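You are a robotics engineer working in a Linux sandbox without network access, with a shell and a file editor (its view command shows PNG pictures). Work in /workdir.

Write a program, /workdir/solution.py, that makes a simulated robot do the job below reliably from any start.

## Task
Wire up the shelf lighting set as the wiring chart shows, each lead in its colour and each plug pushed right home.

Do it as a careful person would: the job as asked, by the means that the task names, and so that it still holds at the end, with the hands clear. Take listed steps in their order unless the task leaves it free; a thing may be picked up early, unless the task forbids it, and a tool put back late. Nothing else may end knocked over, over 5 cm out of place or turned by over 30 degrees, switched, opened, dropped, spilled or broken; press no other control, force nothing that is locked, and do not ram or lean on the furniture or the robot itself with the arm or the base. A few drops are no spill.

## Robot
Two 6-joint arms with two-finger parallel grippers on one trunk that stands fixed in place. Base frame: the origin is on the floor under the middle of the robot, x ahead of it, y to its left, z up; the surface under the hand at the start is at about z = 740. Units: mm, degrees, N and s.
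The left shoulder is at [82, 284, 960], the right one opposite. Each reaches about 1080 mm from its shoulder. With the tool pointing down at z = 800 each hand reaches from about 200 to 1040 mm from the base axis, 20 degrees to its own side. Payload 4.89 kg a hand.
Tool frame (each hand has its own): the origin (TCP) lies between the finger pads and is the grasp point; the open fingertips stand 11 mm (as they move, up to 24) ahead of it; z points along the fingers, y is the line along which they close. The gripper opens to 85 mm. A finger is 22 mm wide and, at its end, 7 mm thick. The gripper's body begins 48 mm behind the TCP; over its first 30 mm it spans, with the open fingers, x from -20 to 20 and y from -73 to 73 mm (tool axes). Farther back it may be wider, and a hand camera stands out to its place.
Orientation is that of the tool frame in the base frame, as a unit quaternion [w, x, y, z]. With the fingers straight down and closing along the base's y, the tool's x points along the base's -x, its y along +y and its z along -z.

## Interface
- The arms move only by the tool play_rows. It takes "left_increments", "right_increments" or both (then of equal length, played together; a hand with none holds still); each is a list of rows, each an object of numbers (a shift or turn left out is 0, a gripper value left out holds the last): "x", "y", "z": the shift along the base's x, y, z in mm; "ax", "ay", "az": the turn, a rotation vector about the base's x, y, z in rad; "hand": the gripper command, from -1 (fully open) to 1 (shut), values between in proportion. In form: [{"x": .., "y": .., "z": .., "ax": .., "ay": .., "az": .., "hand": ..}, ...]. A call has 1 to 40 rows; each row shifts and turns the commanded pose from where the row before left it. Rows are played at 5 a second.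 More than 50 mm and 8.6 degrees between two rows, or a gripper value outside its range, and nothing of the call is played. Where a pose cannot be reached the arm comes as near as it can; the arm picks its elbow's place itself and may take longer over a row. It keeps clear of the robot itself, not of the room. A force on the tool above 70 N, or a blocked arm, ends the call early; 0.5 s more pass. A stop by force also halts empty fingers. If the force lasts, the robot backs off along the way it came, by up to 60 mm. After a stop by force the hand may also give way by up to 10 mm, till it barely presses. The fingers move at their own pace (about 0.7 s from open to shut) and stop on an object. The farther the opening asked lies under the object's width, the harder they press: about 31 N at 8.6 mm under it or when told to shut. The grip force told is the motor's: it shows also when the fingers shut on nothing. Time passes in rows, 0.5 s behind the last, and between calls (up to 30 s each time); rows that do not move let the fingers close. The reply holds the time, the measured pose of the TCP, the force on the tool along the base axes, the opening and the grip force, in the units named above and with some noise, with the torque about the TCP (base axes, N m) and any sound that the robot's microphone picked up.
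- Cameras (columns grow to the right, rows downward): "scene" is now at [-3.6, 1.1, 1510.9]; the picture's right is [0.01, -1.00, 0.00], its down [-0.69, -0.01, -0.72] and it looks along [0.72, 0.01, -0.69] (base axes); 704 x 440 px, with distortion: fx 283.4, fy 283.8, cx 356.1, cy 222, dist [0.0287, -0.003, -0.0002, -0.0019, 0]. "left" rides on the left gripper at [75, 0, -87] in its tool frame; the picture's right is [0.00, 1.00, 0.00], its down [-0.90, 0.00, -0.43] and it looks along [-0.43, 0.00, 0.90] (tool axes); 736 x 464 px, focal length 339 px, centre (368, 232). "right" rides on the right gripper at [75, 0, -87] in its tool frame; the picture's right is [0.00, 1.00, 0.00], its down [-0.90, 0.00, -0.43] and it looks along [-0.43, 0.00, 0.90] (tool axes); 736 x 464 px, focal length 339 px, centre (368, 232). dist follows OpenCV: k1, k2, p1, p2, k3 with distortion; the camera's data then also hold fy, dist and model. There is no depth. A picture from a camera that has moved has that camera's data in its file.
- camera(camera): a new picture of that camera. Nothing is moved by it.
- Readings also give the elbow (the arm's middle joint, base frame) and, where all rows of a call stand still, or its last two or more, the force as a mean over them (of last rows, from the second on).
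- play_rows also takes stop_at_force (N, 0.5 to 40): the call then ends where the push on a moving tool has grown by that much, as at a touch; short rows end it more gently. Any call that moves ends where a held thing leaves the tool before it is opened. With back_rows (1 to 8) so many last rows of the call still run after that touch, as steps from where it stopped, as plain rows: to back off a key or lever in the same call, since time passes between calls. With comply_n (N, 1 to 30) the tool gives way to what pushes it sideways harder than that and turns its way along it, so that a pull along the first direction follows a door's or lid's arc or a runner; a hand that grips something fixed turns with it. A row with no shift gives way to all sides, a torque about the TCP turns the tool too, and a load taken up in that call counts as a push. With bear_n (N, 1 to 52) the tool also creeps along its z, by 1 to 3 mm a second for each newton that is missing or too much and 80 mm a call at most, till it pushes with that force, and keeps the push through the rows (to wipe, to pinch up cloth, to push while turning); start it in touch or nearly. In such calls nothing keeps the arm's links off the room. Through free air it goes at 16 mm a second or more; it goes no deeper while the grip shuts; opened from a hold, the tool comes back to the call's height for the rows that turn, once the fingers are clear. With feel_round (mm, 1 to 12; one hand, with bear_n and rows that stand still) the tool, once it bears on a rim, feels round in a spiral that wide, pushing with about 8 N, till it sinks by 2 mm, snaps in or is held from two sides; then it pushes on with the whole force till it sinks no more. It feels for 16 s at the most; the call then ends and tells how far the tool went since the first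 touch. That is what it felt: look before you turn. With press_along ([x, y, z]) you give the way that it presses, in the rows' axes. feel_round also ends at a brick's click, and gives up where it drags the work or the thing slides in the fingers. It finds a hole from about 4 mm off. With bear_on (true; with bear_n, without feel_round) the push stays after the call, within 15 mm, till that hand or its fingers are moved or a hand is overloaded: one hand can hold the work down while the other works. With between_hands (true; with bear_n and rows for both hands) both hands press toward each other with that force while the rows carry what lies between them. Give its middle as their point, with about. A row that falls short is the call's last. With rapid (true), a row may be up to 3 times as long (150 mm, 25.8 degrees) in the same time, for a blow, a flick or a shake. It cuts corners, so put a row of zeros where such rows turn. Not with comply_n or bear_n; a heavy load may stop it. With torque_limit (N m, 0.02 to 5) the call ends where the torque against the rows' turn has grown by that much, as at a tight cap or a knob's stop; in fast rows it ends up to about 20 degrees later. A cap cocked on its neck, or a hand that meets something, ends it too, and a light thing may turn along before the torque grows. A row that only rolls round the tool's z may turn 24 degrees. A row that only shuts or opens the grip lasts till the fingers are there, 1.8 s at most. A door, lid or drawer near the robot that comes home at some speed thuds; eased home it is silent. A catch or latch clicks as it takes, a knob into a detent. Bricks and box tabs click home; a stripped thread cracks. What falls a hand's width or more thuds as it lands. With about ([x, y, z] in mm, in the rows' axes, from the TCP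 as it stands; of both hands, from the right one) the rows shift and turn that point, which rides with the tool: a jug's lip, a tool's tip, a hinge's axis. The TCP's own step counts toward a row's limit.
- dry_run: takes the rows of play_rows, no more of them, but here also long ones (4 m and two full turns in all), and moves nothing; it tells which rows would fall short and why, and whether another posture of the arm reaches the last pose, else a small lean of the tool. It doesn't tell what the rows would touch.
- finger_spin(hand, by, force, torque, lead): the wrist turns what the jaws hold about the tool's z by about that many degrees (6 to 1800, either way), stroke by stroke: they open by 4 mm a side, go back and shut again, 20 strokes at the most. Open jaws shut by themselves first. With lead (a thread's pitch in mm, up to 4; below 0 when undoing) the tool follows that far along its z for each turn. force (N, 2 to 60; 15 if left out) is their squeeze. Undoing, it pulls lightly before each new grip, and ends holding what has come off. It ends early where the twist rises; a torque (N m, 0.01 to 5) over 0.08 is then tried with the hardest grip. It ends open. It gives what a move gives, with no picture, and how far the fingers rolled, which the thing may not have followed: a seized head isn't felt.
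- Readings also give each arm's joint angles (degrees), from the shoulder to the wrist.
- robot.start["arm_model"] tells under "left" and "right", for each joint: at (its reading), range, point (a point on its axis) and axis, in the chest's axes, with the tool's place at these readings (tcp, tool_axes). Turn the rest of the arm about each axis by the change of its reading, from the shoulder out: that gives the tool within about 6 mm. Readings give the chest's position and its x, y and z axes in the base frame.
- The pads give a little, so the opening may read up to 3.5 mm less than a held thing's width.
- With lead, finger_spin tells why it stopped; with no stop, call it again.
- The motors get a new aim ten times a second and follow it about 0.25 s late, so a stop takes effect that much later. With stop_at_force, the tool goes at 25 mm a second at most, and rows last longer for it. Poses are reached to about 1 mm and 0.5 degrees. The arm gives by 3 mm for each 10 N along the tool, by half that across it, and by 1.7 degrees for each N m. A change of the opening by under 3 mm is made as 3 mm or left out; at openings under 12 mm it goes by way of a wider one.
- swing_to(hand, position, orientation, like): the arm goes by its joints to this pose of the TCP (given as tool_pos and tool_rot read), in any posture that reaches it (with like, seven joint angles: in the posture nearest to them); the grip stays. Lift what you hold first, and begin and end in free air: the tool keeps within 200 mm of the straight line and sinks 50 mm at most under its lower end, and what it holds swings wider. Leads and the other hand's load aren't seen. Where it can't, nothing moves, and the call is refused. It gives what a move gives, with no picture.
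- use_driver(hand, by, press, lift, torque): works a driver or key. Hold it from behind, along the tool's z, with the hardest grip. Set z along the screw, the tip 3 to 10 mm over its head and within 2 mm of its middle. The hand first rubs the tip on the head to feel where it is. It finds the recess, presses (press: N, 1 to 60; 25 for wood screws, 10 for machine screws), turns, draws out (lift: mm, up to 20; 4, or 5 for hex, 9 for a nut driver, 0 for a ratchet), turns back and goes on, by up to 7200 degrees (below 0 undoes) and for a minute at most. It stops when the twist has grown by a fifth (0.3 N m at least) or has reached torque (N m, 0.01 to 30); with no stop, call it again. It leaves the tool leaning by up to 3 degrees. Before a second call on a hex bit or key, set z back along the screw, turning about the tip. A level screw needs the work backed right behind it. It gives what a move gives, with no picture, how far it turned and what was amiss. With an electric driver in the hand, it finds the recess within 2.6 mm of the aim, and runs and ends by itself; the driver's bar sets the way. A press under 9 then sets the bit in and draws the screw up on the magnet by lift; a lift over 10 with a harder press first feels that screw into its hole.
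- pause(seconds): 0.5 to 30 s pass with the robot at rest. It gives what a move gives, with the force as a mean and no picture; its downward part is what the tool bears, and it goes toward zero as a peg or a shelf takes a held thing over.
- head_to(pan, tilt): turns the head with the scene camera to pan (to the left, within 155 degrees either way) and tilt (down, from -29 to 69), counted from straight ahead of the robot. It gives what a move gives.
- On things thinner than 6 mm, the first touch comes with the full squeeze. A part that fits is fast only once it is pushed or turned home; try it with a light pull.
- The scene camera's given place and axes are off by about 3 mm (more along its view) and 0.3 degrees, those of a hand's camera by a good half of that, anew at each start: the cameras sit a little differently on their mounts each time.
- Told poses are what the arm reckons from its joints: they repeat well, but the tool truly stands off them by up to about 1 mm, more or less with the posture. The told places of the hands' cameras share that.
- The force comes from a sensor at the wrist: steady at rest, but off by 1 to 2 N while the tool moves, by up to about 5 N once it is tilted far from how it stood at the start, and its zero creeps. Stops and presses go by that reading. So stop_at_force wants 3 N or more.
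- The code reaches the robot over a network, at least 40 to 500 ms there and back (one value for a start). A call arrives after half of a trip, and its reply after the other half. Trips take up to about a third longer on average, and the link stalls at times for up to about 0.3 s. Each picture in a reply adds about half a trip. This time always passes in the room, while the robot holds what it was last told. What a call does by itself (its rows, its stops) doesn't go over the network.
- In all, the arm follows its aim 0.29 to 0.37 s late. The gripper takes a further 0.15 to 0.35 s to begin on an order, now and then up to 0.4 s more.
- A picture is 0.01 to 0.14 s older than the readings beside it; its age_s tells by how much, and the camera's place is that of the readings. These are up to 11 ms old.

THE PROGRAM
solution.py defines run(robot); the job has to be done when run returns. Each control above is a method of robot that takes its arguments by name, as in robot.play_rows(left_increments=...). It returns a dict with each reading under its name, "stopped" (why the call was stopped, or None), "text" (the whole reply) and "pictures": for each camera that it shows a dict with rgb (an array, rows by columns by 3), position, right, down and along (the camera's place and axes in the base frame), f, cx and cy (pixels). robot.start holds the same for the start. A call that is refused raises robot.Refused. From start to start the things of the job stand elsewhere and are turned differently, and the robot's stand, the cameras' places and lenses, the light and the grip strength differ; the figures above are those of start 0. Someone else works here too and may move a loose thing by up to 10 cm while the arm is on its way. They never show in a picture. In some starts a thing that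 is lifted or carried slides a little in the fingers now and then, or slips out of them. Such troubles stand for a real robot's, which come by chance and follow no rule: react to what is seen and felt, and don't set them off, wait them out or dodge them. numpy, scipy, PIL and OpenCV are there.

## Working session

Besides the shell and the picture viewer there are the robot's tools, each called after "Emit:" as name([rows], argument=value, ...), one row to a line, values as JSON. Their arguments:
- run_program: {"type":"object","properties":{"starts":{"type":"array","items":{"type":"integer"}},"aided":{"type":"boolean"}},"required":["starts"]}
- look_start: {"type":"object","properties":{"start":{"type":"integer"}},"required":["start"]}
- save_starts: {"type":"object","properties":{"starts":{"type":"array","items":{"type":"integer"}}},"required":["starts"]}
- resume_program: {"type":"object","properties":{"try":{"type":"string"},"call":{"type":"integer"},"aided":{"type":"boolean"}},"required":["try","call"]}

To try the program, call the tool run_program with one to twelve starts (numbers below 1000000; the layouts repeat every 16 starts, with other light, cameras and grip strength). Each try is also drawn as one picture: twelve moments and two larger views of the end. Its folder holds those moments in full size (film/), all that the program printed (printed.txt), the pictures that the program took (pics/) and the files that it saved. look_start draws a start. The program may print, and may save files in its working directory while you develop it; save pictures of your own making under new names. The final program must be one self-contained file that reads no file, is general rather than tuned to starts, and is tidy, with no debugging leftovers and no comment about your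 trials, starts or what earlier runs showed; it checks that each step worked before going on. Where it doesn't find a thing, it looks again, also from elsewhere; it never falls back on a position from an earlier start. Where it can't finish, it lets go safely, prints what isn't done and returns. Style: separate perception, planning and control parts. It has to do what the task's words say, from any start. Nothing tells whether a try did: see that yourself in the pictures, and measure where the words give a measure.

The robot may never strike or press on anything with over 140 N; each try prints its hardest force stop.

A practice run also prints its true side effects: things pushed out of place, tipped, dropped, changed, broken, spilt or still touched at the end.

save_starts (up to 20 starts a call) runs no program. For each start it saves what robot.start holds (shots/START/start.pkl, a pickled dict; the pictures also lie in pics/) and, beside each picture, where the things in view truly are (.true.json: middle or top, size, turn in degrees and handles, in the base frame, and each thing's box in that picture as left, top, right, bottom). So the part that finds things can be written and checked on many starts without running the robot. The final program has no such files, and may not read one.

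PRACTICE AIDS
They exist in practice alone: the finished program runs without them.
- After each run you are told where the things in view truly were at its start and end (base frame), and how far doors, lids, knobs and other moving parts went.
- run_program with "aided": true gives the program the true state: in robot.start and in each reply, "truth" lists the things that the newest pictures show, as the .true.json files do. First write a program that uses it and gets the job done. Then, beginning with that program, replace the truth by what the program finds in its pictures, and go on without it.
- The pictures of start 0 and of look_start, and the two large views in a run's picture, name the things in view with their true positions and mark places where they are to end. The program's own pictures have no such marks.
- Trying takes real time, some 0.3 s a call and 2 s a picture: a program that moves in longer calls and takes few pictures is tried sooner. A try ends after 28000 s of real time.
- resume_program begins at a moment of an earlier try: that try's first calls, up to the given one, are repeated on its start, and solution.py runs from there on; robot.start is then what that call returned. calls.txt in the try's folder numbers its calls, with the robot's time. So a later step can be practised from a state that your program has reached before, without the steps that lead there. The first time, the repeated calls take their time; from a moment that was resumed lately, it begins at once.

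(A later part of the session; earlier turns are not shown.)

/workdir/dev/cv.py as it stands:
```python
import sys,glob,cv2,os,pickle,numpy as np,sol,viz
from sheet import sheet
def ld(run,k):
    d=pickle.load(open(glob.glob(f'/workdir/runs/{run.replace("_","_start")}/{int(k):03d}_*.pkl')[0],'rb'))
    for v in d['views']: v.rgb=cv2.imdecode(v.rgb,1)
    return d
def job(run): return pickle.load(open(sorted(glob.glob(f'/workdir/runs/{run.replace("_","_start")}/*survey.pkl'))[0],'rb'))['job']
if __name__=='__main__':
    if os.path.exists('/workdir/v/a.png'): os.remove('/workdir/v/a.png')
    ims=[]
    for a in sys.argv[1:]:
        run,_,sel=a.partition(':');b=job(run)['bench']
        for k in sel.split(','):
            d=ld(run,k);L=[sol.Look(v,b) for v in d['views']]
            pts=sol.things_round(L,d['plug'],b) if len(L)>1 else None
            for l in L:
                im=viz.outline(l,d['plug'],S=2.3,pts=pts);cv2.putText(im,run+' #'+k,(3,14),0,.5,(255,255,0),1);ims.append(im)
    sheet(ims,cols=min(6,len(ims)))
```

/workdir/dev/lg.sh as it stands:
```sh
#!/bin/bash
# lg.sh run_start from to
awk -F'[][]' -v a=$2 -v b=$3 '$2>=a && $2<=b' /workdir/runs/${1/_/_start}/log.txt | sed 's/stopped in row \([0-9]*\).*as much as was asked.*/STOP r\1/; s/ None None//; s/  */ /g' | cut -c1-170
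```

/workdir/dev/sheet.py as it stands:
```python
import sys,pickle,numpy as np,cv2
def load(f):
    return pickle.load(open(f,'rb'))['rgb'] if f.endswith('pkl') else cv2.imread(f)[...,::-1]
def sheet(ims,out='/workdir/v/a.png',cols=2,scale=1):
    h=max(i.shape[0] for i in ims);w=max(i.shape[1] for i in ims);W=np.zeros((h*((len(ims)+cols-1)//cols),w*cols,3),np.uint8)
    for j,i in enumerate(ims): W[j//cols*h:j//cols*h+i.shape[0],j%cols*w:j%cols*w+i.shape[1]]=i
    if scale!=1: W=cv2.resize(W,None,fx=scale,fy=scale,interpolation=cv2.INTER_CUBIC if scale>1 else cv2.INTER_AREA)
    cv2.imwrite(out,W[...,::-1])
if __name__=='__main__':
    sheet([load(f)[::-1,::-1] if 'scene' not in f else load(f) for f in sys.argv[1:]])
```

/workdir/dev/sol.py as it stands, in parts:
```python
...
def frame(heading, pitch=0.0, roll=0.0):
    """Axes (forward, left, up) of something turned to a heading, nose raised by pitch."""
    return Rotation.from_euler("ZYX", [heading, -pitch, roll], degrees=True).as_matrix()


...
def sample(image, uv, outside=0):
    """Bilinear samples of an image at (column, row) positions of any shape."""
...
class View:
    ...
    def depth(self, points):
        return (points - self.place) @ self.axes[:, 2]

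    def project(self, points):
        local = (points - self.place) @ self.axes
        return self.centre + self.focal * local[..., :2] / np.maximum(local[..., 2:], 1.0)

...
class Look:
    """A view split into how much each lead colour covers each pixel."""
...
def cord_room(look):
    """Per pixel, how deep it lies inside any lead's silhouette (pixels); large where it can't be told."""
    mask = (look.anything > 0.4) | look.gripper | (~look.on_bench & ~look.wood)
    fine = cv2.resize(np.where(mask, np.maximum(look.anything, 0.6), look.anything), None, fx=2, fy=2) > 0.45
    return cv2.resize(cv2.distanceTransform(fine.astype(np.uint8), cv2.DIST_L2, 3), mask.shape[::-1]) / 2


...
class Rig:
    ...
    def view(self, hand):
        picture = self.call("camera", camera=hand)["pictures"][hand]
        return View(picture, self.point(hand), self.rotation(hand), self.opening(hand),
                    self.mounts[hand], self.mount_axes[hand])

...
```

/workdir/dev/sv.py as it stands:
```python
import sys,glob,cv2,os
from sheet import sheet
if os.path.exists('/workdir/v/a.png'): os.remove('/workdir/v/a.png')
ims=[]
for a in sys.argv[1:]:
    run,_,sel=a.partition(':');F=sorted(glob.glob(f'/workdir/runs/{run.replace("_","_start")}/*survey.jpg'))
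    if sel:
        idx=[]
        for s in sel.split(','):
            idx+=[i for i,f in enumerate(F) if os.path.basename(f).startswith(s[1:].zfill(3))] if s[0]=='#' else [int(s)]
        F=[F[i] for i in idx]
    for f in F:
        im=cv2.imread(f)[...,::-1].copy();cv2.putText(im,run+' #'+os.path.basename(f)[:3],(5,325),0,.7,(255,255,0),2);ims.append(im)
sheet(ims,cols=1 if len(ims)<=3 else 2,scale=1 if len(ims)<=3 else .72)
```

View /workdir/v/a.png

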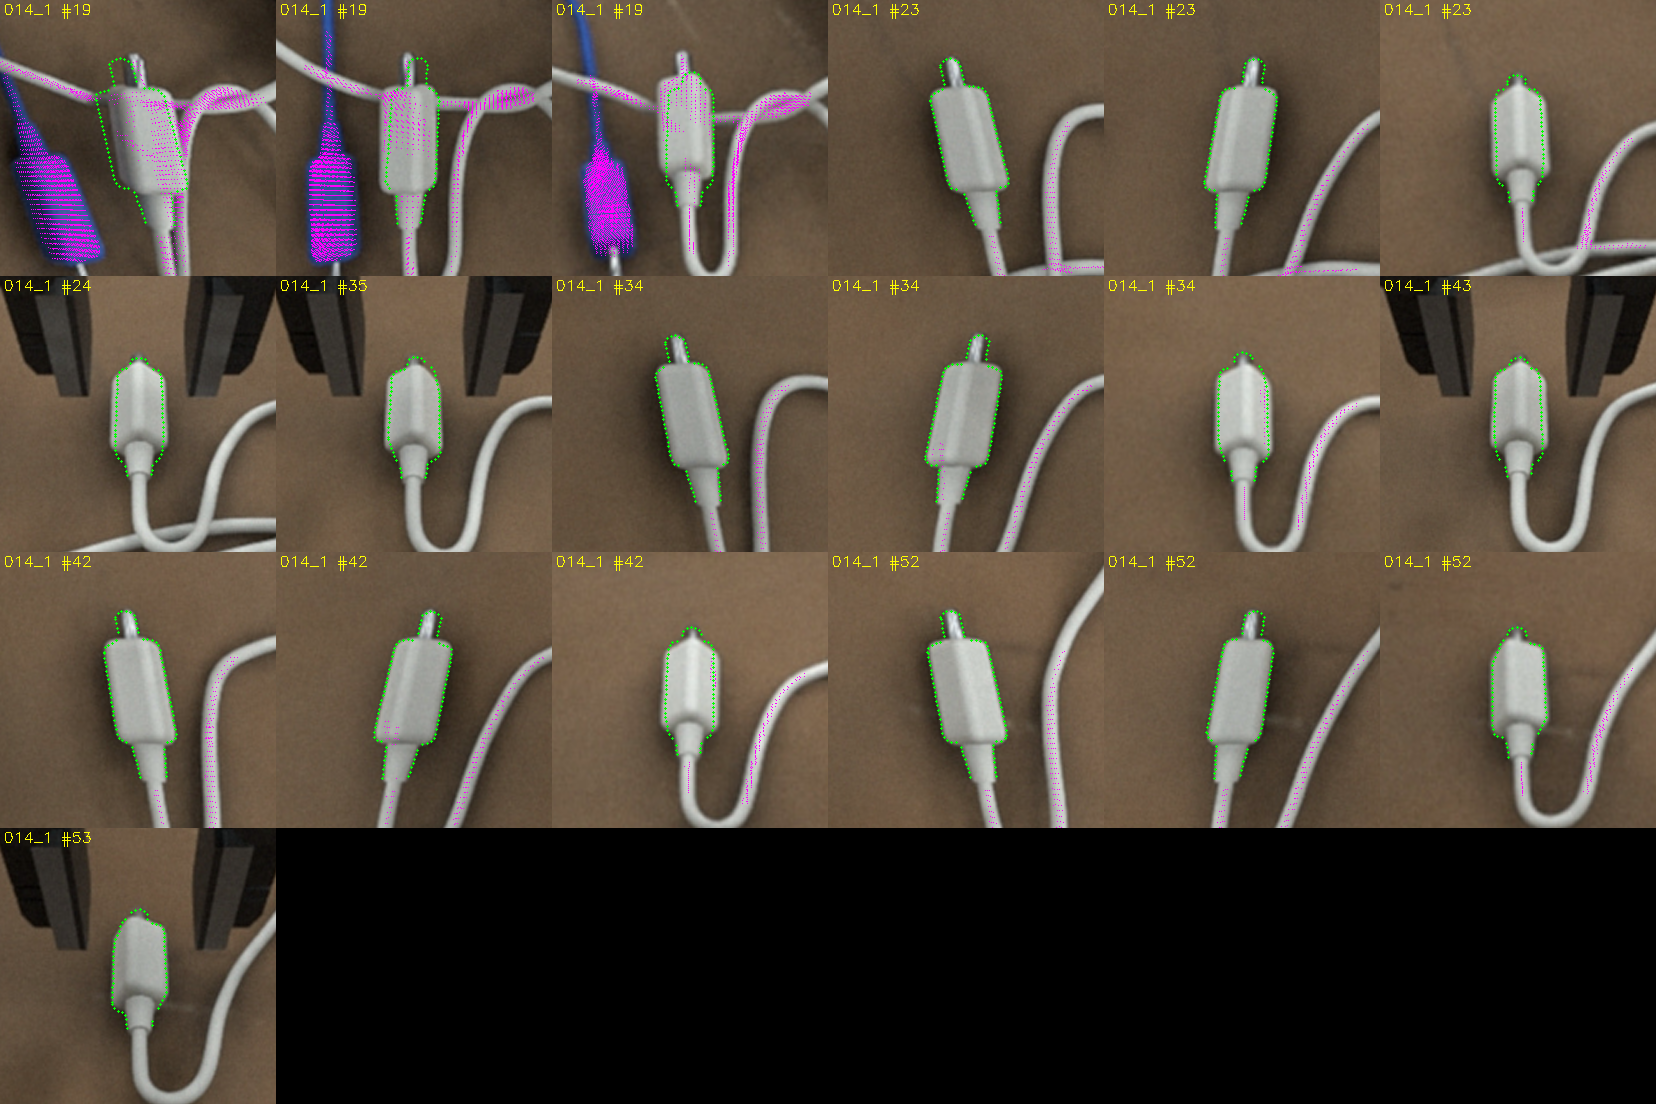

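```bash
cd /workdir/dev; ./lg.sh 014_5 280 1290 | grep -v -E "push|carried|socket|pregrasp|held" | sed 's/^\(\[[0-9]*\] survey\).*\(#.*\)/\1 \2/' | cut -c1-120
```

```text
[284] inspect white[787. 222.1 747. ] h95 p-1 r0 quality 0.71 #027
[284] grasp left 13 open 22.0 cost 0.1 z 768.3 
[289] gripped 12.8 44.2 [-0. 0.5 0.3] 
[312] survey #030
[312] STEP plug white[ 840.3 -299.5 746.5] h-90 p0 r0 LIGHT C 
[319] inspect white[ 840.2 -301.6 747.5] h-89 p-1 r5 quality 0.79 #031
[319] grasp right 13 None 
[319] MISHAP there is no room for the fingers 
[331] survey #032
[331] STEP tow white[ 840.3 -299.5 746.5] h-90 p0 r0 
[335] cord [ 844.5 -174.2 742. ] 90.0 10 [741.8 -0.2 766. ] offset 0.0 #033
[338] cord grip touch -0.2 1.2 [0. 0.7 0.3] 
[339] towed [ 802.1 -105. 795.8] 1.2 None STOP r7
[341] MISHAP the cord was caught or slipped 
[353] survey #034
[353] STEP tow white[ 806.3 -117.5 746.5] h-172 p0 r0 
[357] cord [ 756.5 -267.2 742. ] -24.499999999999886 0 [729. 19. 764.5] offset 0.5 #035
[360] cord grip touch -0.2 2.0 [-0.7 0.7 -0.1] 
[361] towed [ 748.7 -171.6 793. ] 2.0 None STOP r7
[363] MISHAP the cord was caught or slipped 
[375] survey #036
[375] STEP plug white[ 841.3 -252.5 746.5] h-80 p0 r0 LIGHT C 
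[382] inspect white[ 842.2 -251.2 746.7] h-80 p-0 r5 quality 0.83 #037
[382] grasp right 13 None 
[382] MISHAP there is no room for the fingers 
[394] survey #038
[394] STEP tow white[ 843.3 -252.5 746.5] h-80 p0 r0 
[399] cord [ 765.6 -237. 742. ] -16.497918238155535 0 [ 668.3 -208.2 764.5] offset -2.0 #039
[402] cord grip touch -0.4 1.7 [0.2 1.3 0.3] 
[403] towed [ 761.3 -236.9 781.2] 1.7 None STOP r3
[405] MISHAP the cord was caught or slipped 
[417] survey #040
[417] STEP plug white[ 843.3 -252.5 746.5] h-80 p0 r0 LIGHT C 
[424] inspect white[ 841.8 -251.2 747.2] h-79 p-1 r4 quality 0.71 #041
[424] grasp right 13 None 
[424] MISHAP there is no room for the fingers 
[436] survey #042
[436] STEP tow white[ 843.3 -251.5 746.5] h-80 p0 r0 
[442] cord [ 828. -233. 742.] 21.441482856318856 0 [ 727.1 -244.4 764.5] offset -3.5 #043
[445] cord grip touch 12.6 1.7 [-0.2 0.2 0.5] 
[446] towed [ 829.8 -236.6 788.6] 1.7 None STOP r2
[448] MISHAP the cord was caught or slipped 
[460] survey #044
[460] STEP tow white[ 799.3 -124.5 746.5] h-172 p0 r0 
[466] cord [ 740.3 -231.3 742. ] -38.16870482137688 0 [782.9 65.2 764.5] offset 0.5 #045
[469] cord grip touch 2.9 2.3 [-0.2 0.3 1.6] 
[470] towed [ 754.9 -145.5 795.2] 2.3 None STOP r7
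[472] MISHAP the cord was caught or slipped 
[484] survey #046
[484] STEP plug white[ 842.3 -252.5 746.5] h-80 p0 r0 LIGHT C 
[491] inspect white[ 842.2 -251.1 746.3] h-80 p-0 r6 quality 0.83 #047
[491] grasp right 13 None 
[491] MISHAP there is no room for the fingers 
[503] survey #048
[503] STEP tow white[ 842.3 -253.5 746.5] h-80 p0 r0 
[507] cord [ 690.8 -164.7 742. ] -52.14238919952288 0 [611.7 22.9 764.5] offset -1.0 #049
[510] cord grip touch -0.3 2.3 [-0.2 0.3 0.3] 
[511] towed [ 680.7 -138.9 786.7] 2.0 None STOP r4
[513] MISHAP the cord was caught or slipped 
[525] UNSEATED? ['LIGHT A'] 
[528] survey #050
[528] STEP rake blue[858.3 286.5 746.5] h90 p0 r0 
[535] rake -6 [ 1.1 -0.1 -0.8] 
[548] UNSEATED? ['LIGHT A'] 
[551] survey #051
[551] STEP plug blue[837.3 286.5 746.5] h92 p0 r0 DIMMER 
[558] inspect blue[837.5 286.8 746.9] h94 p-0 r-2 quality 0.91 #052
[558] grasp left 13 open 22.3 cost 0.0 z 768.2 
[564] gripped 12.8 43.8 [-0.2 0.1 0.7] 
[564] draw out blue[765.3 516.3 740. ] h90 p0 r0 
[590] survey #055
[590] STEP plug blue[784.3 -7.5 746.5] h-102 p0 r0 DIM 
[597] inspect blue[784.5 -7.1 747.5] h-103 p-0 r2 quality 0.83 #056
[597] grasp right 13 open 22.3 cost 3.1 z 771.6 
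[602] gripped 12.8 43.8 [-0.4 -0.1 0.4] 
[627] survey #059
[627] STEP plug yellow[787.3 355.5 746.5] h80 p0 r0 SENSOR 
[634] inspect yellow[787.8 355. 747.5] h82 p-1 r-0 quality 0.85 #060
[634] grasp left 13 open 22.1 cost 0.0 z 768.8 
[638] gripped 13.3 43.2 [-0.4 -0. -0.2] 
[638] draw out yellow[738.3 541.4 740. ] h90 p0 r0 
[662] survey #063
[662] STEP plug yellow[768.3 28.5 746.5] h-90 p0 r0 SENSE 
[669] inspect yellow[768.8 26.9 746.7] h-91 p0 r2 quality 0.72 #064
[669] grasp left 13 open 16.8 cost 9.1 z 770.9 
[673] gripped 12.8 43.2 [ 0.1 -0.3 0.3] 
[701] survey #067
[701] STEP plug white[ 848.3 -219.5 746.5] h-75 p0 r0 LIGHT C 
[708] inspect white[ 848.1 -220.7 745.3] h-71 p-0 r6 quality 0.76 #068
[708] grasp right 13 open 17.4 cost 43.5 z 770.6 
[712] descent stopped [-0.4 1. 4.5] 
[714] MISHAP the fingers met something beside the plug 
[726] survey #070
[726] STEP tow white[ 850.3 -218.5 746.5] h-72 p0 r0 
[732] cord [ 763.4 -137.8 742. ] 35.16663649541968 0 [ 641.2 -223.9 764.5] offset -2.0 #071
[735] cord grip touch -0.3 1.7 [0.1 0. 0.6] 
[736] HEARD pop, pop 
[736] towed [ 759.7 -142.6 781. ] 1.7 pop, pop STOP r3
[738] MISHAP the cord was caught or slipped 
[750] survey #072
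[750] STEP tow white[ 844.3 -221.5 746.5] h-70 p0 r0 
[753] cord [ 826. -171.3 742. ] -69.66687350144616 0 [ 769.5 -124.3 764.5] offset 0.0 #073
[756] cord grip touch -0.2 2.9 [0.2 0.2 0.5] 
[757] towed [ 769.7 -124.7 773.6] 2.9 
[771] UNSEATED? ['channel 3', 'LIGHT A'] 
[776] survey #074
[776] STEP rake white[ 873.3 -222.5 746.5] h15 p0 r0 
[782] rake -6 [ 0.5 -0.1 -0.4] 
[795] survey #075
[795] STEP plug white[ 837.3 -227.5 746.5] h22 p0 r0 LIGHT A 
[802] inspect white[ 835.7 -229. 748.5] h22 p-1 r-26 quality 0.83 #076
[802] grasp right 13 open 25.1 cost 2.0 z 769.7 
[809] gripped 18.3 43.9 [-0.5 0.3 0.6] 
[811] MISHAP the fingers didn't shut on the plug alone 
[823] survey #078
[823] STEP plug white[ 833.3 -187.5 746.5] h-42 p0 r0 LIGHT C 
[830] inspect white[ 834.3 -188.8 746.9] h-42 p-1 r5 quality 0.74 #079
[830] grasp right 13 open 22.7 cost 4.7 z 770.9 
[834] gripped 12.8 43.6 [-0.7 -0.3 0.4] 
[858] survey #082
[858] STEP plug white[ 825.3 -277.5 746.5] h20 p0 r0 LIGHT A 
[865] inspect white[ 823.2 -278.1 749. ] h18 p-1 r-5 quality 0.63 #083
[865] grasp right 13 open 22.7 cost 6.2 z 773.0 
[870] MISHAP the plug has been moved 
[882] survey #085
[882] STEP tow white[ 825.3 -277.5 746.5] h20 p0 r0 
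[888] cord [ 737.7 -299.5 742. ] -11.142693909755053 0 [ 649.9 -282.2 764.5] offset -1.0 #086
[891] cord grip touch -0.1 2.9 [ 1.1 -0.4 1.8] 
[892] towed [ 650.1 -282.6 773.6] 2.3 
[906] survey #087
[906] STEP plug white[ 726.3 -302.5 746.5] h2 p0 r0 LIGHT A 
[913] inspect white[ 727.1 -302.4 750.6] h4 p-10 r-8 quality 0.61 #088
[913] grasp right 13 open 23.0 cost 0.1 z 770.7 
[918] gripped 18.0 43.9 [-0.4 -0.1 -0.5] 
[920] MISHAP the fingers didn't shut on the plug alone 
[932] survey #090
[932] STEP tow white[ 725.3 -300.5 746.5] h0 p0 r0 
[937] cord [ 652.5 -304.2 742. ] -4.973049052031229 0 [ 622.2 -239.4 764.5] offset 4.0 #091
[940] cord grip touch -0.2 1.7 [1.6 0. 1.3] 
[941] towed [ 622.3 -239.9 773.6] 1.7 
[955] survey #092
[955] STEP plug white[ 657.3 -311.5 746.5] h-45 p0 r0 LIGHT A 
[962] inspect white[ 658.5 -312.2 748.5] h-45 p-1 r-4 quality 0.70 #093
[962] grasp right 13 open 17.0 cost 4.1 z 772.5 
[967] MISHAP the plug has been moved 
[979] survey #095
[979] STEP tow white[ 658.3 -312.5 746.5] h-45 p0 r0 
[982] cord [ 629. -283.2 742. ] -45.33312649855327 0 [ 720.7 -126.5 764.5] offset 1.5 #096
[985] cord grip touch -0.3 1.7 [1. 1.1 1.7] 
[986] towed [ 720.7 -125.9 773.1] 1.7 
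[1000] survey #097
[1000] STEP tow white[ 721.3 -144.5 746.5] h-172 p0 r0 
[1005] cord [ 762. -136.3 742. ] 12.75235578060395 0 [774.3 -96.6 764.5] offset 0.0 #098
[1008] cord grip touch -0.2 2.3 [0.8 0.2 1.7] 
[1009] towed [773.8 -96.7 773.6] 2.3 
[1023] survey #099
[1023] STEP plug white[ 828.3 -133.5 746.5] h-70 p0 r0 channel 3 
[1030] inspect white[ 826.7 -129.3 746.8] h-73 p3 r0 quality -0.36 #100
[1030] MISHAP the plug isn't where it was seen 
[1042] survey #101
[1042] STEP tow white[749.3 -96.5 746.5] h178 p0 r0 
[1046] cord [790.8 -98.5 742. ] -6.802785980429974 0 [802.8 2.3 764.5] offset -5.5 #102
[1049] cord grip touch 1.5 1.7 [1. 0.4 2.2] 
[1050] towed [802.8 1.8 774.3] 1.7 
[1064] survey #103
[1064] STEP plug white[794.3 -46.5 746.5] h-95 p0 r0 LIGHT A 
[1071] inspect white[793.4 -41.7 754.3] h-98 p4 r5 quality 0.70 #104
[1071] grasp right 13 open 22.8 cost 6.2 z 775.9 
[1078] gripped 0.0 35.1 [-0.4 1. 0.2] 
[1080] MISHAP the fingers didn't shut on the plug alone 
[1092] survey #106
[1092] STEP plug white[789.3 -53.5 746.5] h-100 p0 r0 LIGHT A 
[1099] inspect white[789.4 -48.9 751.2] h-101 p5 r7 quality 0.74 #107
[1099] grasp right 13 open 17.4 cost 6.8 z 772.9 
[1105] gripped 13.3 43.8 [ 0.7 0.1 -0. ] 
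[1127] survey #110
[1127] STEP tow white[848.3 -82.5 746.5] h-20 p0 r0 
[1133] cord [762.4 -93. 742. ] 78.52448471482069 0 [ 741. -198.4 764.5] offset -0.5 #111
[1136] cord grip touch -0.2 1.7 [1. 0.7 1.5] 
[1137] towed [ 741.1 -198.6 773.6] 1.7 
[1151] survey #112
[1151] STEP plug white[ 801.3 -115.5 746.5] h-12 p0 r0 channel 3 
[1158] inspect white[ 799.2 -114.9 746.4] h-10 p0 r2 quality 0.80 #113
[1158] grasp right 13 open 22.2 cost 13.8 z 770.7 
[1164] gripped 13.3 44.1 [-0.2 0.6 -0.3] 
[1193] survey #116
[1193] STEP plug red[712.3 235.5 746.5] h85 p0 r0 DRIVER 
[1200] inspect red[712.4 235.3 745.8] h84 p-1 r-4 quality 0.81 #117
[1200] grasp left 13 None 
[1200] MISHAP there is no room for the fingers 
[1212] survey #118
[1212] STEP plug red[ 671.3 -280.5 746.5] h-90 p0 r0 POWER 
[1219] inspect red[ 671. -280. 745.9] h-88 p-0 r-0 quality 0.86 #119
[1219] grasp right 13 open 22.0 cost 0.0 z 767.8 
[1226] gripped 12.8 43.7 [ 0. -0.3 -0.1] 
[1226] draw out red[ 712.3 -386.5 740. ] h-90 p0 r0 
[1251] survey #122
[1251] STEP plug red[658.3 181.5 746.5] h48 p0 r0 DRIVER 
[1258] inspect red[658.3 182.2 746.7] h49 p-0 r0 quality 0.88 #123
[1258] grasp left 13 open 22.0 cost 0.0 z 768.1 
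[1265] gripped 12.8 43.9 [-0.2 0.3 0.3] 
```

```bash
cd /workdir/dev; python sv.py 014_5:#26,#30,#34,#36,#44,#50,#70,#72,#74,#126
```

```text
(no output)
```

View /workdir/v/a.png

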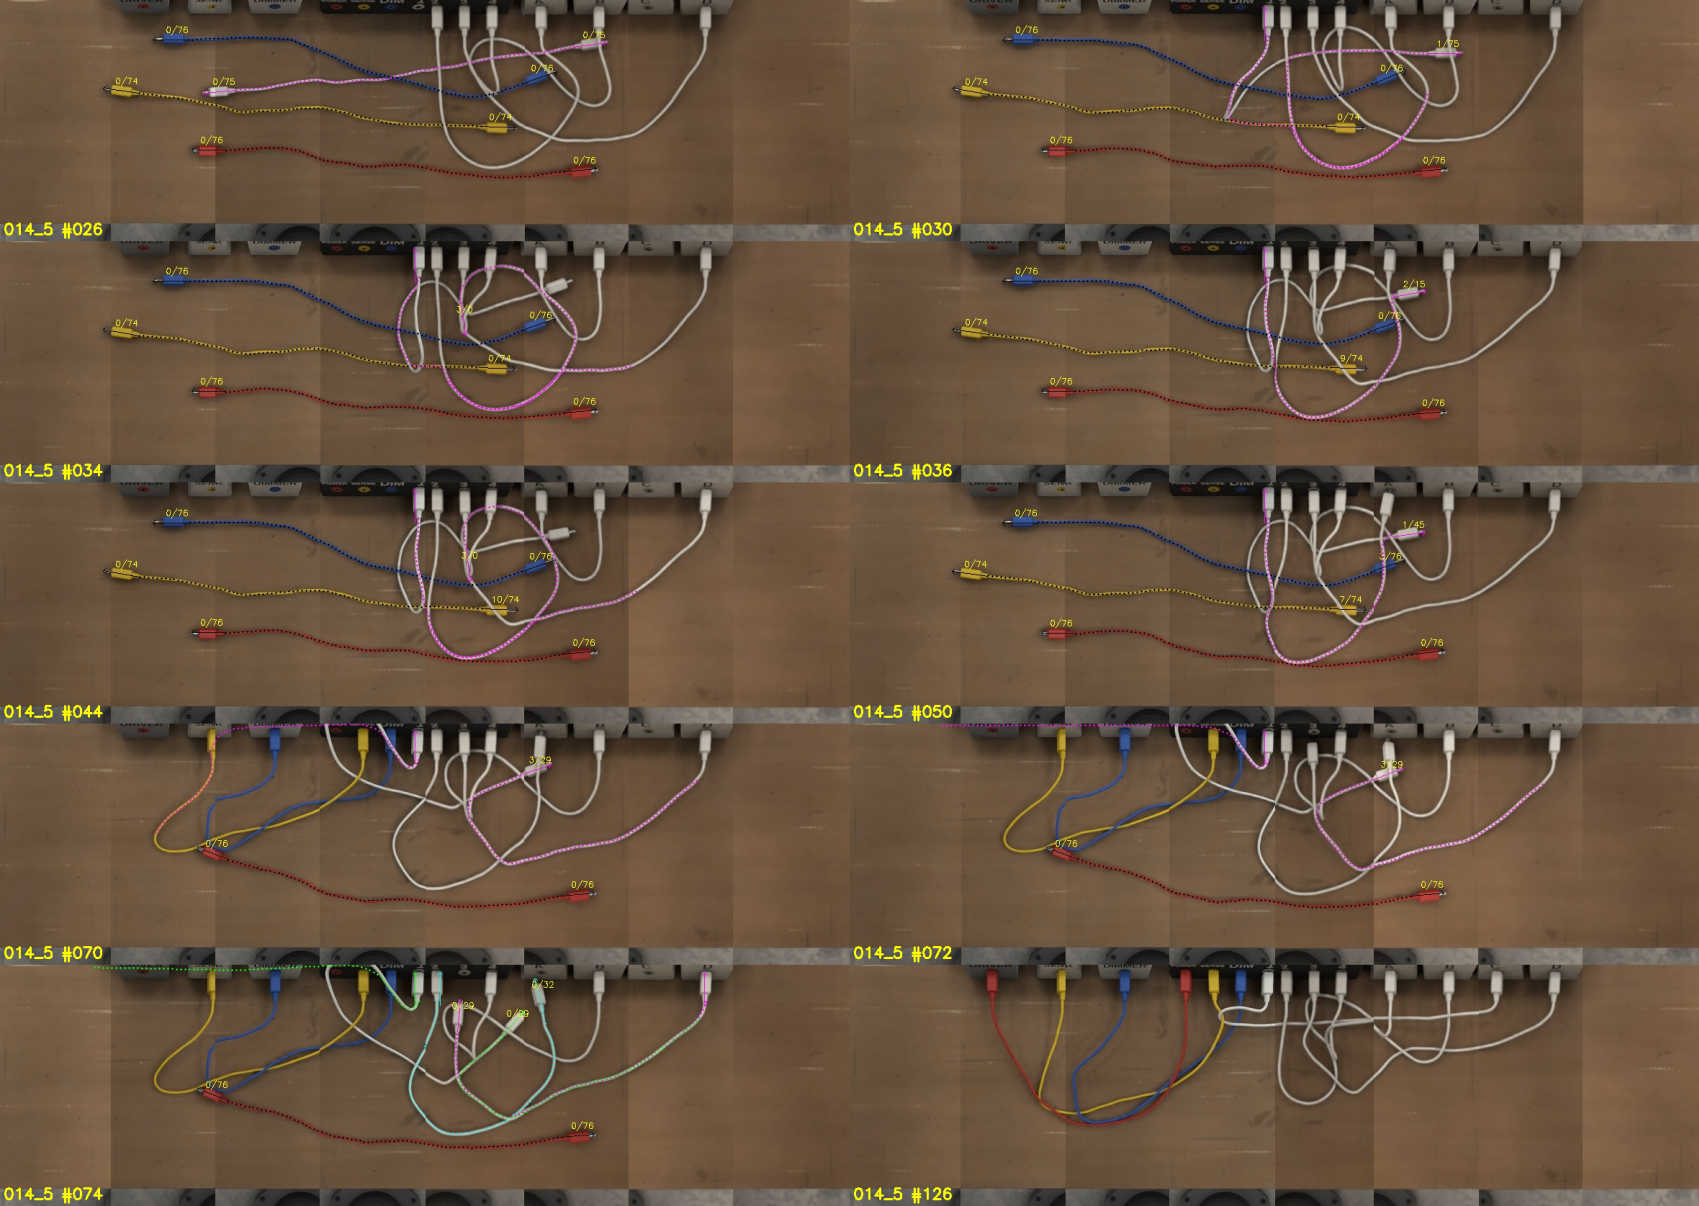

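```bash
cd /workdir/dev; ./lg.sh 014_4 150 260 | sed 's/^\(\[[0-9]*\] survey\).*\(#.*\)/\1 \2/' | cut -c1-120; ./lg.sh 014_3 90 120 | cut -c1-140;  ./lg.sh 014_3 430 700 | grep -v -E "push|carried|socket|held" | sed 's/^\(\[[0-9]*\] survey\).*\(#.*\)/\1 \2/' | cut -c1-120; ./lg.sh 014_8 595 640
```

```text
[150] push 27.5: depth 12.5 force 32.3 [-32.3 -4.3 1.3] None 
[153] push 7.3: depth 3.2 force 1.2 [-1.2 -0.3 -0.2] None 
[154] push 17.2: depth 12.5 force 1.3 [-1.3 0. -0.9] None 
[155] push 27.1: depth 15.2 force 24.7 [-24.7 -4.4 -0.4] None 
[158] push 7.3: depth 3.8 force 0.4 [-0.4 -0.3 0. ] None 
[159] push 17.5: depth 12.6 force 3.4 [-3.4 -0.2 -0.4] None 
[160] push 26.7: depth 14.0 force 26.8 [-26.8 -4. 2.3] None 
[165] push 7.3: depth 2.9 force 0.6 [-0.6 -0.7 -1.1] None 
[166] push 17.4: depth 12.9 force 1.0 [-1. -0.5 -1. ] None 
[167] push 27.4: depth 15.0 force 27.3 [-27.3 -3.3 1.2] None 
[171] push 7.3: depth 3.6 force 0.6 [-0.6 0. 1. ] None 
[172] push 17.4: depth 12.9 force 1.6 [-1.6 -0.6 0.6] None 
[173] push 27.2: depth 13.9 force 29.1 [-29.1 -3.6 7.7] None 
[174] push 28.7: depth 14.0 force 35.4 [-35.4 -4.5 8.4] None 
[177] push 7.3: depth 3.3 force 0.0 [ 0. -0.1 -0.4] None 
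[178] push 17.6: depth 13.4 force 3.0 [-3. -0.2 0.3] None 
[179] push 27.0: depth 15.2 force 27.7 [-27.7 -3.8 4.2] None 
[183] push 7.3: depth 3.3 force -0.7 [ 0.7 -0.2 0.7] None 
[184] push 17.8: depth 12.6 force 4.5 [-4.5 -0.9 1.4] None 
[185] push 26.7: depth 13.2 force 28.2 [-28.2 -3.5 5.3] None 
[186] push 28.5: depth 13.2 force 34.1 [-34.1 -2.8 6.3] None 
[189] push 7.3: depth 3.0 force 0.5 [-0.5 0.3 0.5] None 
[190] push 17.4: depth 12.7 force 1.7 [-1.7 -0.2 0. ] None 
[191] push 27.2: depth 14.3 force 26.7 [-26.7 -4.2 4.8] None 
[193] carried [843.2 -57.1 788. ] [ 0.4 -0.7 0. ] 12.8 24.1 
[193] put down white[763.9 -54.6 746.5] h80 p0 r0 
[194] carried [763. -61.5 818.8] [ 0.7 -0.1 0.7] 13.2 23.8 
[197] MISHAP the plug doesn't go into its socket 
[209] survey #013
[209] STEP plug white[772.8 -59.9 746.5] h148 p0 r0 channel 4 
[216] inspect white[771.6 -59.9 747.3] h146 p-1 r15 quality 0.75 #014
[216] grasp right 13 open 23.9 cost 5.6 z 771.4 
[221] pregrasp [ 0.4 -0.2 0.1] quality 0.69 #015
[223] gripped 13.6 23.5 [ 0.6 -0.2 0.3] 
[224] carried [799.2 -55.7 821.9] [-0.2 -1. 0.1] 13.6 23.9 
[225] carried [848.4 -54.1 788.3] [-0.5 0.1 0.2] 13.6 24.1 
[227] held [-1. -0. 0.] pitch 0 sharp 0.72 #016
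[227] socket None 
[231] push 7.3: depth 2.2 force 3.6 [-3.6 -3.3 0.3] None 
[232] push 16.5: depth 8.7 force 14.4 [-14.4 -5.3 3. ] None 
[233] push 22.4: depth 10.6 force 26.3 [-26.3 -6.1 6.6] snap 
[248] survey #017
[248] STEP plug white[ 808.8 -235.9 746.5] h-65 p0 r0 LIGHT D 
[255] inspect white[ 809.2 -235.5 746.4] h-65 p0 r2 quality 0.85 #018
[255] grasp right 13 open 16.8 cost 29.1 z 770.7 
[260] pregrasp [-1.1 -0.3 -0. ] quality 0.93 #019
[91] rake -6 [-0.4 -0.1 -0.7] 
[104] survey [('r', 2, 75), ('y', 2, 76), ('b', 2, 75), ('w', 2, 75), ('w', 2, 75), ('w', 2, 75), ('w', 2, 76)] #007
[104] STEP tow white[840.9 144.2 746.5] h102 p0 r0 
[110] cord [843. -3.6 742. ] 50.247644219396875 0 [ 718. -153.9 764.5] offset 0.5 #008
[113] cord grip touch 0.4 2.3 [0.6 0.4 0.3] 
[114] towed [ 721.1 -150.1 777.6] 2.0 None STOP r13
[116] MISHAP the cord was caught or slipped 
[446] survey #041
[446] STEP plug blue[812.9 -2.8 746.5] h-88 p0 r0 DIM 
[453] inspect blue[813.6 -1.3 747.1] h-87 p-0 r2 quality 0.78 #042
[453] grasp left 13 None 
[453] MISHAP there is no room for the fingers 
[465] survey #043
[465] STEP tow blue[812.9 -2.8 746.5] h-88 p0 r0 
[471] cord [819.6 86.2 742. ] 89.74347680606832 0 [820. 175.7 764.5] offset 1.0 #044
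[474] cord grip touch -0.1 2.0 [ 0.5 -0.7 0.6] 
[475] towed [818.7 108.2 793.6] 2.3 None STOP r4
[477] MISHAP the cord was caught or slipped 
[489] survey #045
[489] STEP plug blue[822.9 -3.8 746.5] h-75 p0 r0 DIM 
[496] inspect blue[822.8 -3.1 745.7] h-77 p2 r4 quality 0.77 #046
[496] grasp left 13 None 
[496] MISHAP there is no room for the fingers 
[508] survey #047
[508] STEP tow blue[822.9 -3.8 746.5] h-78 p0 r0 
[512] cord [794.9 99.6 742. ] -62.83200917303503 0 [745.8 195.2 764.5] offset 0.0 #048
[515] cord grip touch 0.1 2.9 [ 0.2 -0.3 0.1] 
[516] towed [746. 195.3 773.8] 2.9 
[530] survey #049
[530] STEP plug blue[785.9 99.2 746.5] h-52 p0 r0 DIM 
[537] inspect blue[787.7 96.3 746.4] h-54 p0 r2 quality 0.92 #050
[537] grasp left 13 open 22.2 cost 0.0 z 767.9 
[542] pregrasp [-0.2 0. 0. ] quality 0.95 #051
[544] gripped 13.3 29.9 [-0.7 -0.9 0.2] 
[569] survey #053
[569] STEP plug yellow[684.9 380.2 746.5] h88 p0 r0 SENSOR 
[576] inspect yellow[685.2 380.3 748. ] h86 p1 r-14 quality 0.73 #054
[576] grasp left 13 open 23.8 cost 0.0 z 769.4 
[581] pregrasp [0.6 0.1 0.1] quality 0.74 #055
[583] gripped 13.3 29.5 [ 0.3 0.2 -0.3] 
[583] draw out yellow[758.9 632. 740. ] h90 p0 r0 
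[611] survey #057
[611] STEP plug yellow[755.9 97.2 746.5] h-82 p0 r0 SENSE 
[618] inspect yellow[755.5 92.7 746.4] h-82 p1 r5 quality 0.66 #058
[618] grasp left 13 open 17.2 cost 13.2 z 770.8 
[620] pregrasp [-0.3 -0.3 -0. ] quality 0.80 #059
[622] STOPPED stopped in row 1 (left hand): the force on the tool passed its limit at 70 N (the readings are from after 
[622] gripped 13.7 29.7 [1.2 0.3 2.4] 
[625] MISHAP the plug slipped out of the fingers 
[637] survey #060
[637] STEP tow yellow[756.9 99.2 746.5] h-72 p0 r0 
[643] cord [713.3 240.5 742. ] -77.00372997392583 0 [757.1 383.4 764.5] offset 0.5 #061
[646] cord grip touch 0.0 2.9 [0.6 0. 0.1] 
[647] towed [756.2 383.9 773.1] 2.9 
[661] survey #062
[661] STEP plug yellow[729.9 239.2 746.5] h-100 p0 r0 SENSE 
[668] inspect yellow[729.6 237.2 747. ] h-101 p1 r9 quality 0.75 #063
[668] grasp left 13 None 
[668] MISHAP there is no room for the fingers 
[680] survey #064
[680] STEP tow yellow[729.9 240.2 746.5] h-100 p0 r0 
[686] cord [736.5 349.8 742. ] -84.33685647248001 0 [725.3 462.7 764.5] offset 0.5 #065
[689] cord grip touch -0.2 2.0 [ 0.1 -0.1 1. ] 
[690] towed [725.3 463.3 773.2] 2.0 
[599] inspect red[755.6 138.8 745.6] h-92 p-0 r1 quality 0.77 #059
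[599] grasp left 13 open 16.7 cost 16.4 z 770.6 
[601] pregrasp [-0.2 0. 0. ] quality 0.81 #060
[603] gripped 12.8 38.4 [0.6 0.4 0.3] 
[604] carried [804.2 153.2 823.5] [-0.2 1.2 -0.6] 13.1 39.1 
[605] carried [853.3 154.1 788.7] [ 0.1 0.7 -0.4] 12.8 38.5 
[607] held [ 1. -0. 4.5] pitch 0 sharp 0.65 #061
[607] put down red[753.6 130. 746.5] h-80 p0 r0 
[608] carried [752.3 136. 823.7] [-0.9 -1. -1. ] 13.1 39.1 
[611] MISHAP the plug has slid in the fingers 
[623] survey [('r', 2, 66)] #062
[623] STEP plug red[753.5 126.6 746.5] h-65 p0 r0 POWER 
[630] inspect red[754.4 124.6 747.6] h-65 p-4 r8 quality 0.83 #063
[630] grasp left 13 open 23.1 cost 2.0 z 771.3 
[635] pregrasp [1.1 0.3 0. ] quality 0.93 #064
[637] gripped 13.1 38.7 [-0.4 -0.2 -0.4] 
[638] carried [802.6 154. 820.7] [ 0. 0. -0.8] 13.1 39.2 
[639] carried [851.3 153.9 785.9] [-0.7 0.8 -0.2] 13.1 38.4 
```

```bash
cd /workdir/dev; ./lg.sh 014_4 125 150 | cut -c1-140; python hv.py 014_4:12 014_4:16 014_8:61 014_1:17; cp /workdir/v/a.png /workdir/v/b.png; python cv.py 014_4:10,11 014_3:58,59 014_3:42 014_3:63 014_5:31; cat hv.py
```

```text
[125] carried [849.2 -55.1 785.6] [0.3 0. 0.4] 13.2 23.9 
[129] held [-1.5 -0. 0. ] pitch 0 sharp 0.67 #012
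[129] socket None 
[133] push 7.3: depth 2.0 force 5.7 [-5.7 -3.1 1.7] None 
[134] push 15.8: depth 7.3 force 14.2 [-14.2 -5.8 3.6] None 
[135] push 21.8: depth 9.1 force 27.7 [-27.7 -5.1 4.3] None 
[136] push 23.8: depth 10.7 force 28.6 [-28.6 -5.9 2.5] None 
[137] push 25.4: depth 11.8 force 28.7 [-28.7 -7.5 3.3] None 
[138] push 27.0: depth 12.8 force 31.7 [-31.7 -7. 2.1] None 
[142] push 7.3: depth 2.6 force 1.2 [-1.2 0.1 0.9] None 
[143] push 17.2: depth 5.1 force 26.4 [-26.4 -3.2 4.6] None 
[144] push 19.5: depth 6.0 force 29.8 [-29.8 -4.1 3.7] None 
[145] push 20.8: depth 7.1 force 29.4 [-29.4 -4. 4.3] None 
[146] push 22.2: depth 8.4 force 29.6 [-29.6 -3.8 3.3] None 
[147] push 23.5: depth 9.6 force 29.4 [-29.4 -3.8 3.3] None 
[148] push 24.9: depth 11.3 force 29.5 [-29.5 -3.8 1.3] None 
[149] push 26.3: depth 12.0 force 30.0 [-30. -3.8 1.3] None 
[150] push 27.5: depth 12.5 force 32.3 [-32.3 -4.3 1.3] None 
import sys,cv2,numpy as np,sol
from cv import ld,job
from sheet import sheet
ims=[]
for a in sys.argv[1:]:
    run,_,sel=a.partition(':')
    for k in sel.split(','):
        d=ld(run,k);v=d['views'][0];p=d['expected'];c=v.project(p.along(12));S=5;r=42
        im=cv2.warpAffine(v.rgb,np.array([[-S,0,S*(c[0]+r*.7)],[0,-S,S*(c[1]+r*1.2)]],float),(int(1.4*r*S),int(2.6*r*S)),flags=cv2.INTER_CUBIC)
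        im=(255*(im/255.)**.6).astype(np.uint8)
        loc,n,_=sol.plug_outline(v,p)
        for q in (c+[r*.7,r*1.2]-v.project(p.centre+loc@p.axes.T))*S: cv2.circle(im,tuple(int(round(x)) for x in q),1,(0,255,0),-1)
        cv2.putText(im,run+' #'+k,(3,14),0,.5,(255,255,0),1);ims.append(im)
sheet(ims,cols=min(6,len(ims)))
```

View /workdir/v/b.png

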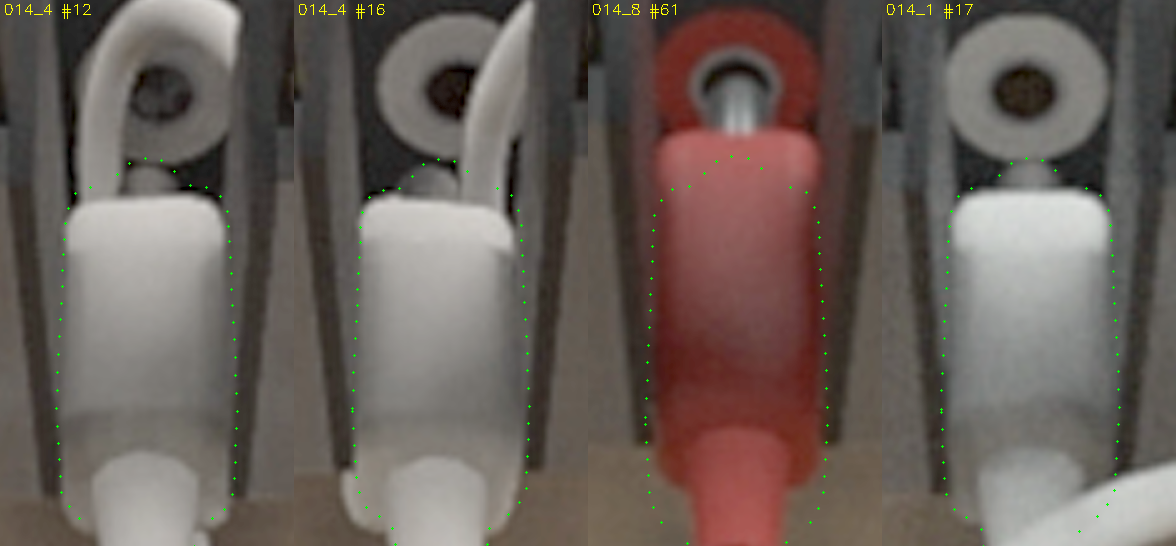

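View /workdir/v/a.png

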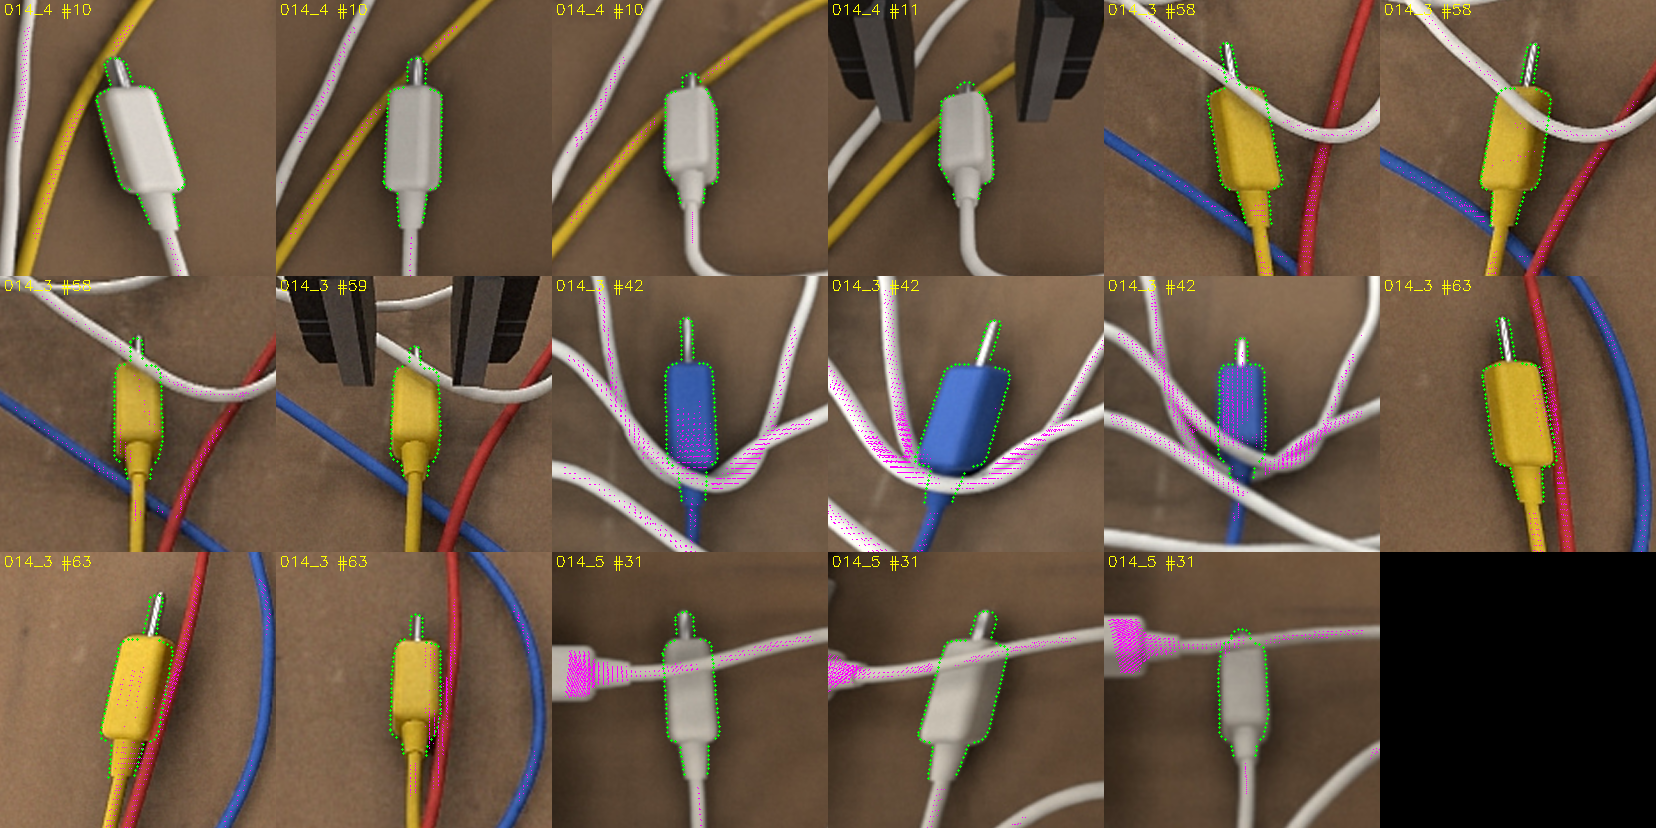

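```bash
cd /workdir/dev; ls /workdir/runs/014_start3 | grep -v -E "pkl|jpg"; sed -n 620,626p /workdir/runs/014_start3/calls.txt | cut -c1-250; cat > t19.py <<'E'
import sol,numpy as np,cv2,sys
from sol import *
from cv import ld,job
from sheet import sheet
ims=[]
for run,k in (('014_3',58),('014_3',42),('014_5',31),('014_4',10),('014_3',63),('014_1',19)):
    d=ld(run,k);b=job(run)['bench'];L=[Look(v,b) for v in d['views']];plug=d['plug']
    spread=np.arange(-34,34.1,.5);zs=np.arange(0,42,.5)
    local=np.stack(np.meshgrid(spread,spread,zs,indexing='ij'),-1)
    P=np.array([*plug.centre[:2],b.z])+local@frame(plug.heading).T
    R=np.min([sample(cord_room(l),l.view.project(P),50)*l.view.depth(P)/l.view.focal for l in L],0)
    m=R.max(-1);z=zs[R.argmax(-1)]
    a=cv2.applyColorMap(np.clip(m/2.5*255,0,255).astype(np.uint8),cv2.COLORMAP_JET)[::-1,::-1,::-1]
    c=cv2.applyColorMap(np.clip(z/20*255,0,255).astype(np.uint8),cv2.COLORMAP_JET)[::-1,::-1,::-1]*(m>.7)[::-1,::-1,None]
    ims.append(cv2.resize(np.vstack([a,c.astype(np.uint8)]),None,fx=2,fy=2,interpolation=0))
sheet(ims,cols=6)
E
python t19.py
```

```text
calls.txt
film
film.png
log.txt
pics
printed.txt
solution.py
620 962.5 s camera
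621 965.1 s play_rows
622 966.2 s play_rows
623 968.3 s play_rows
624 969.6 s play_rows
625 971.3 s play_rows
626 977.8 s play_rows
```

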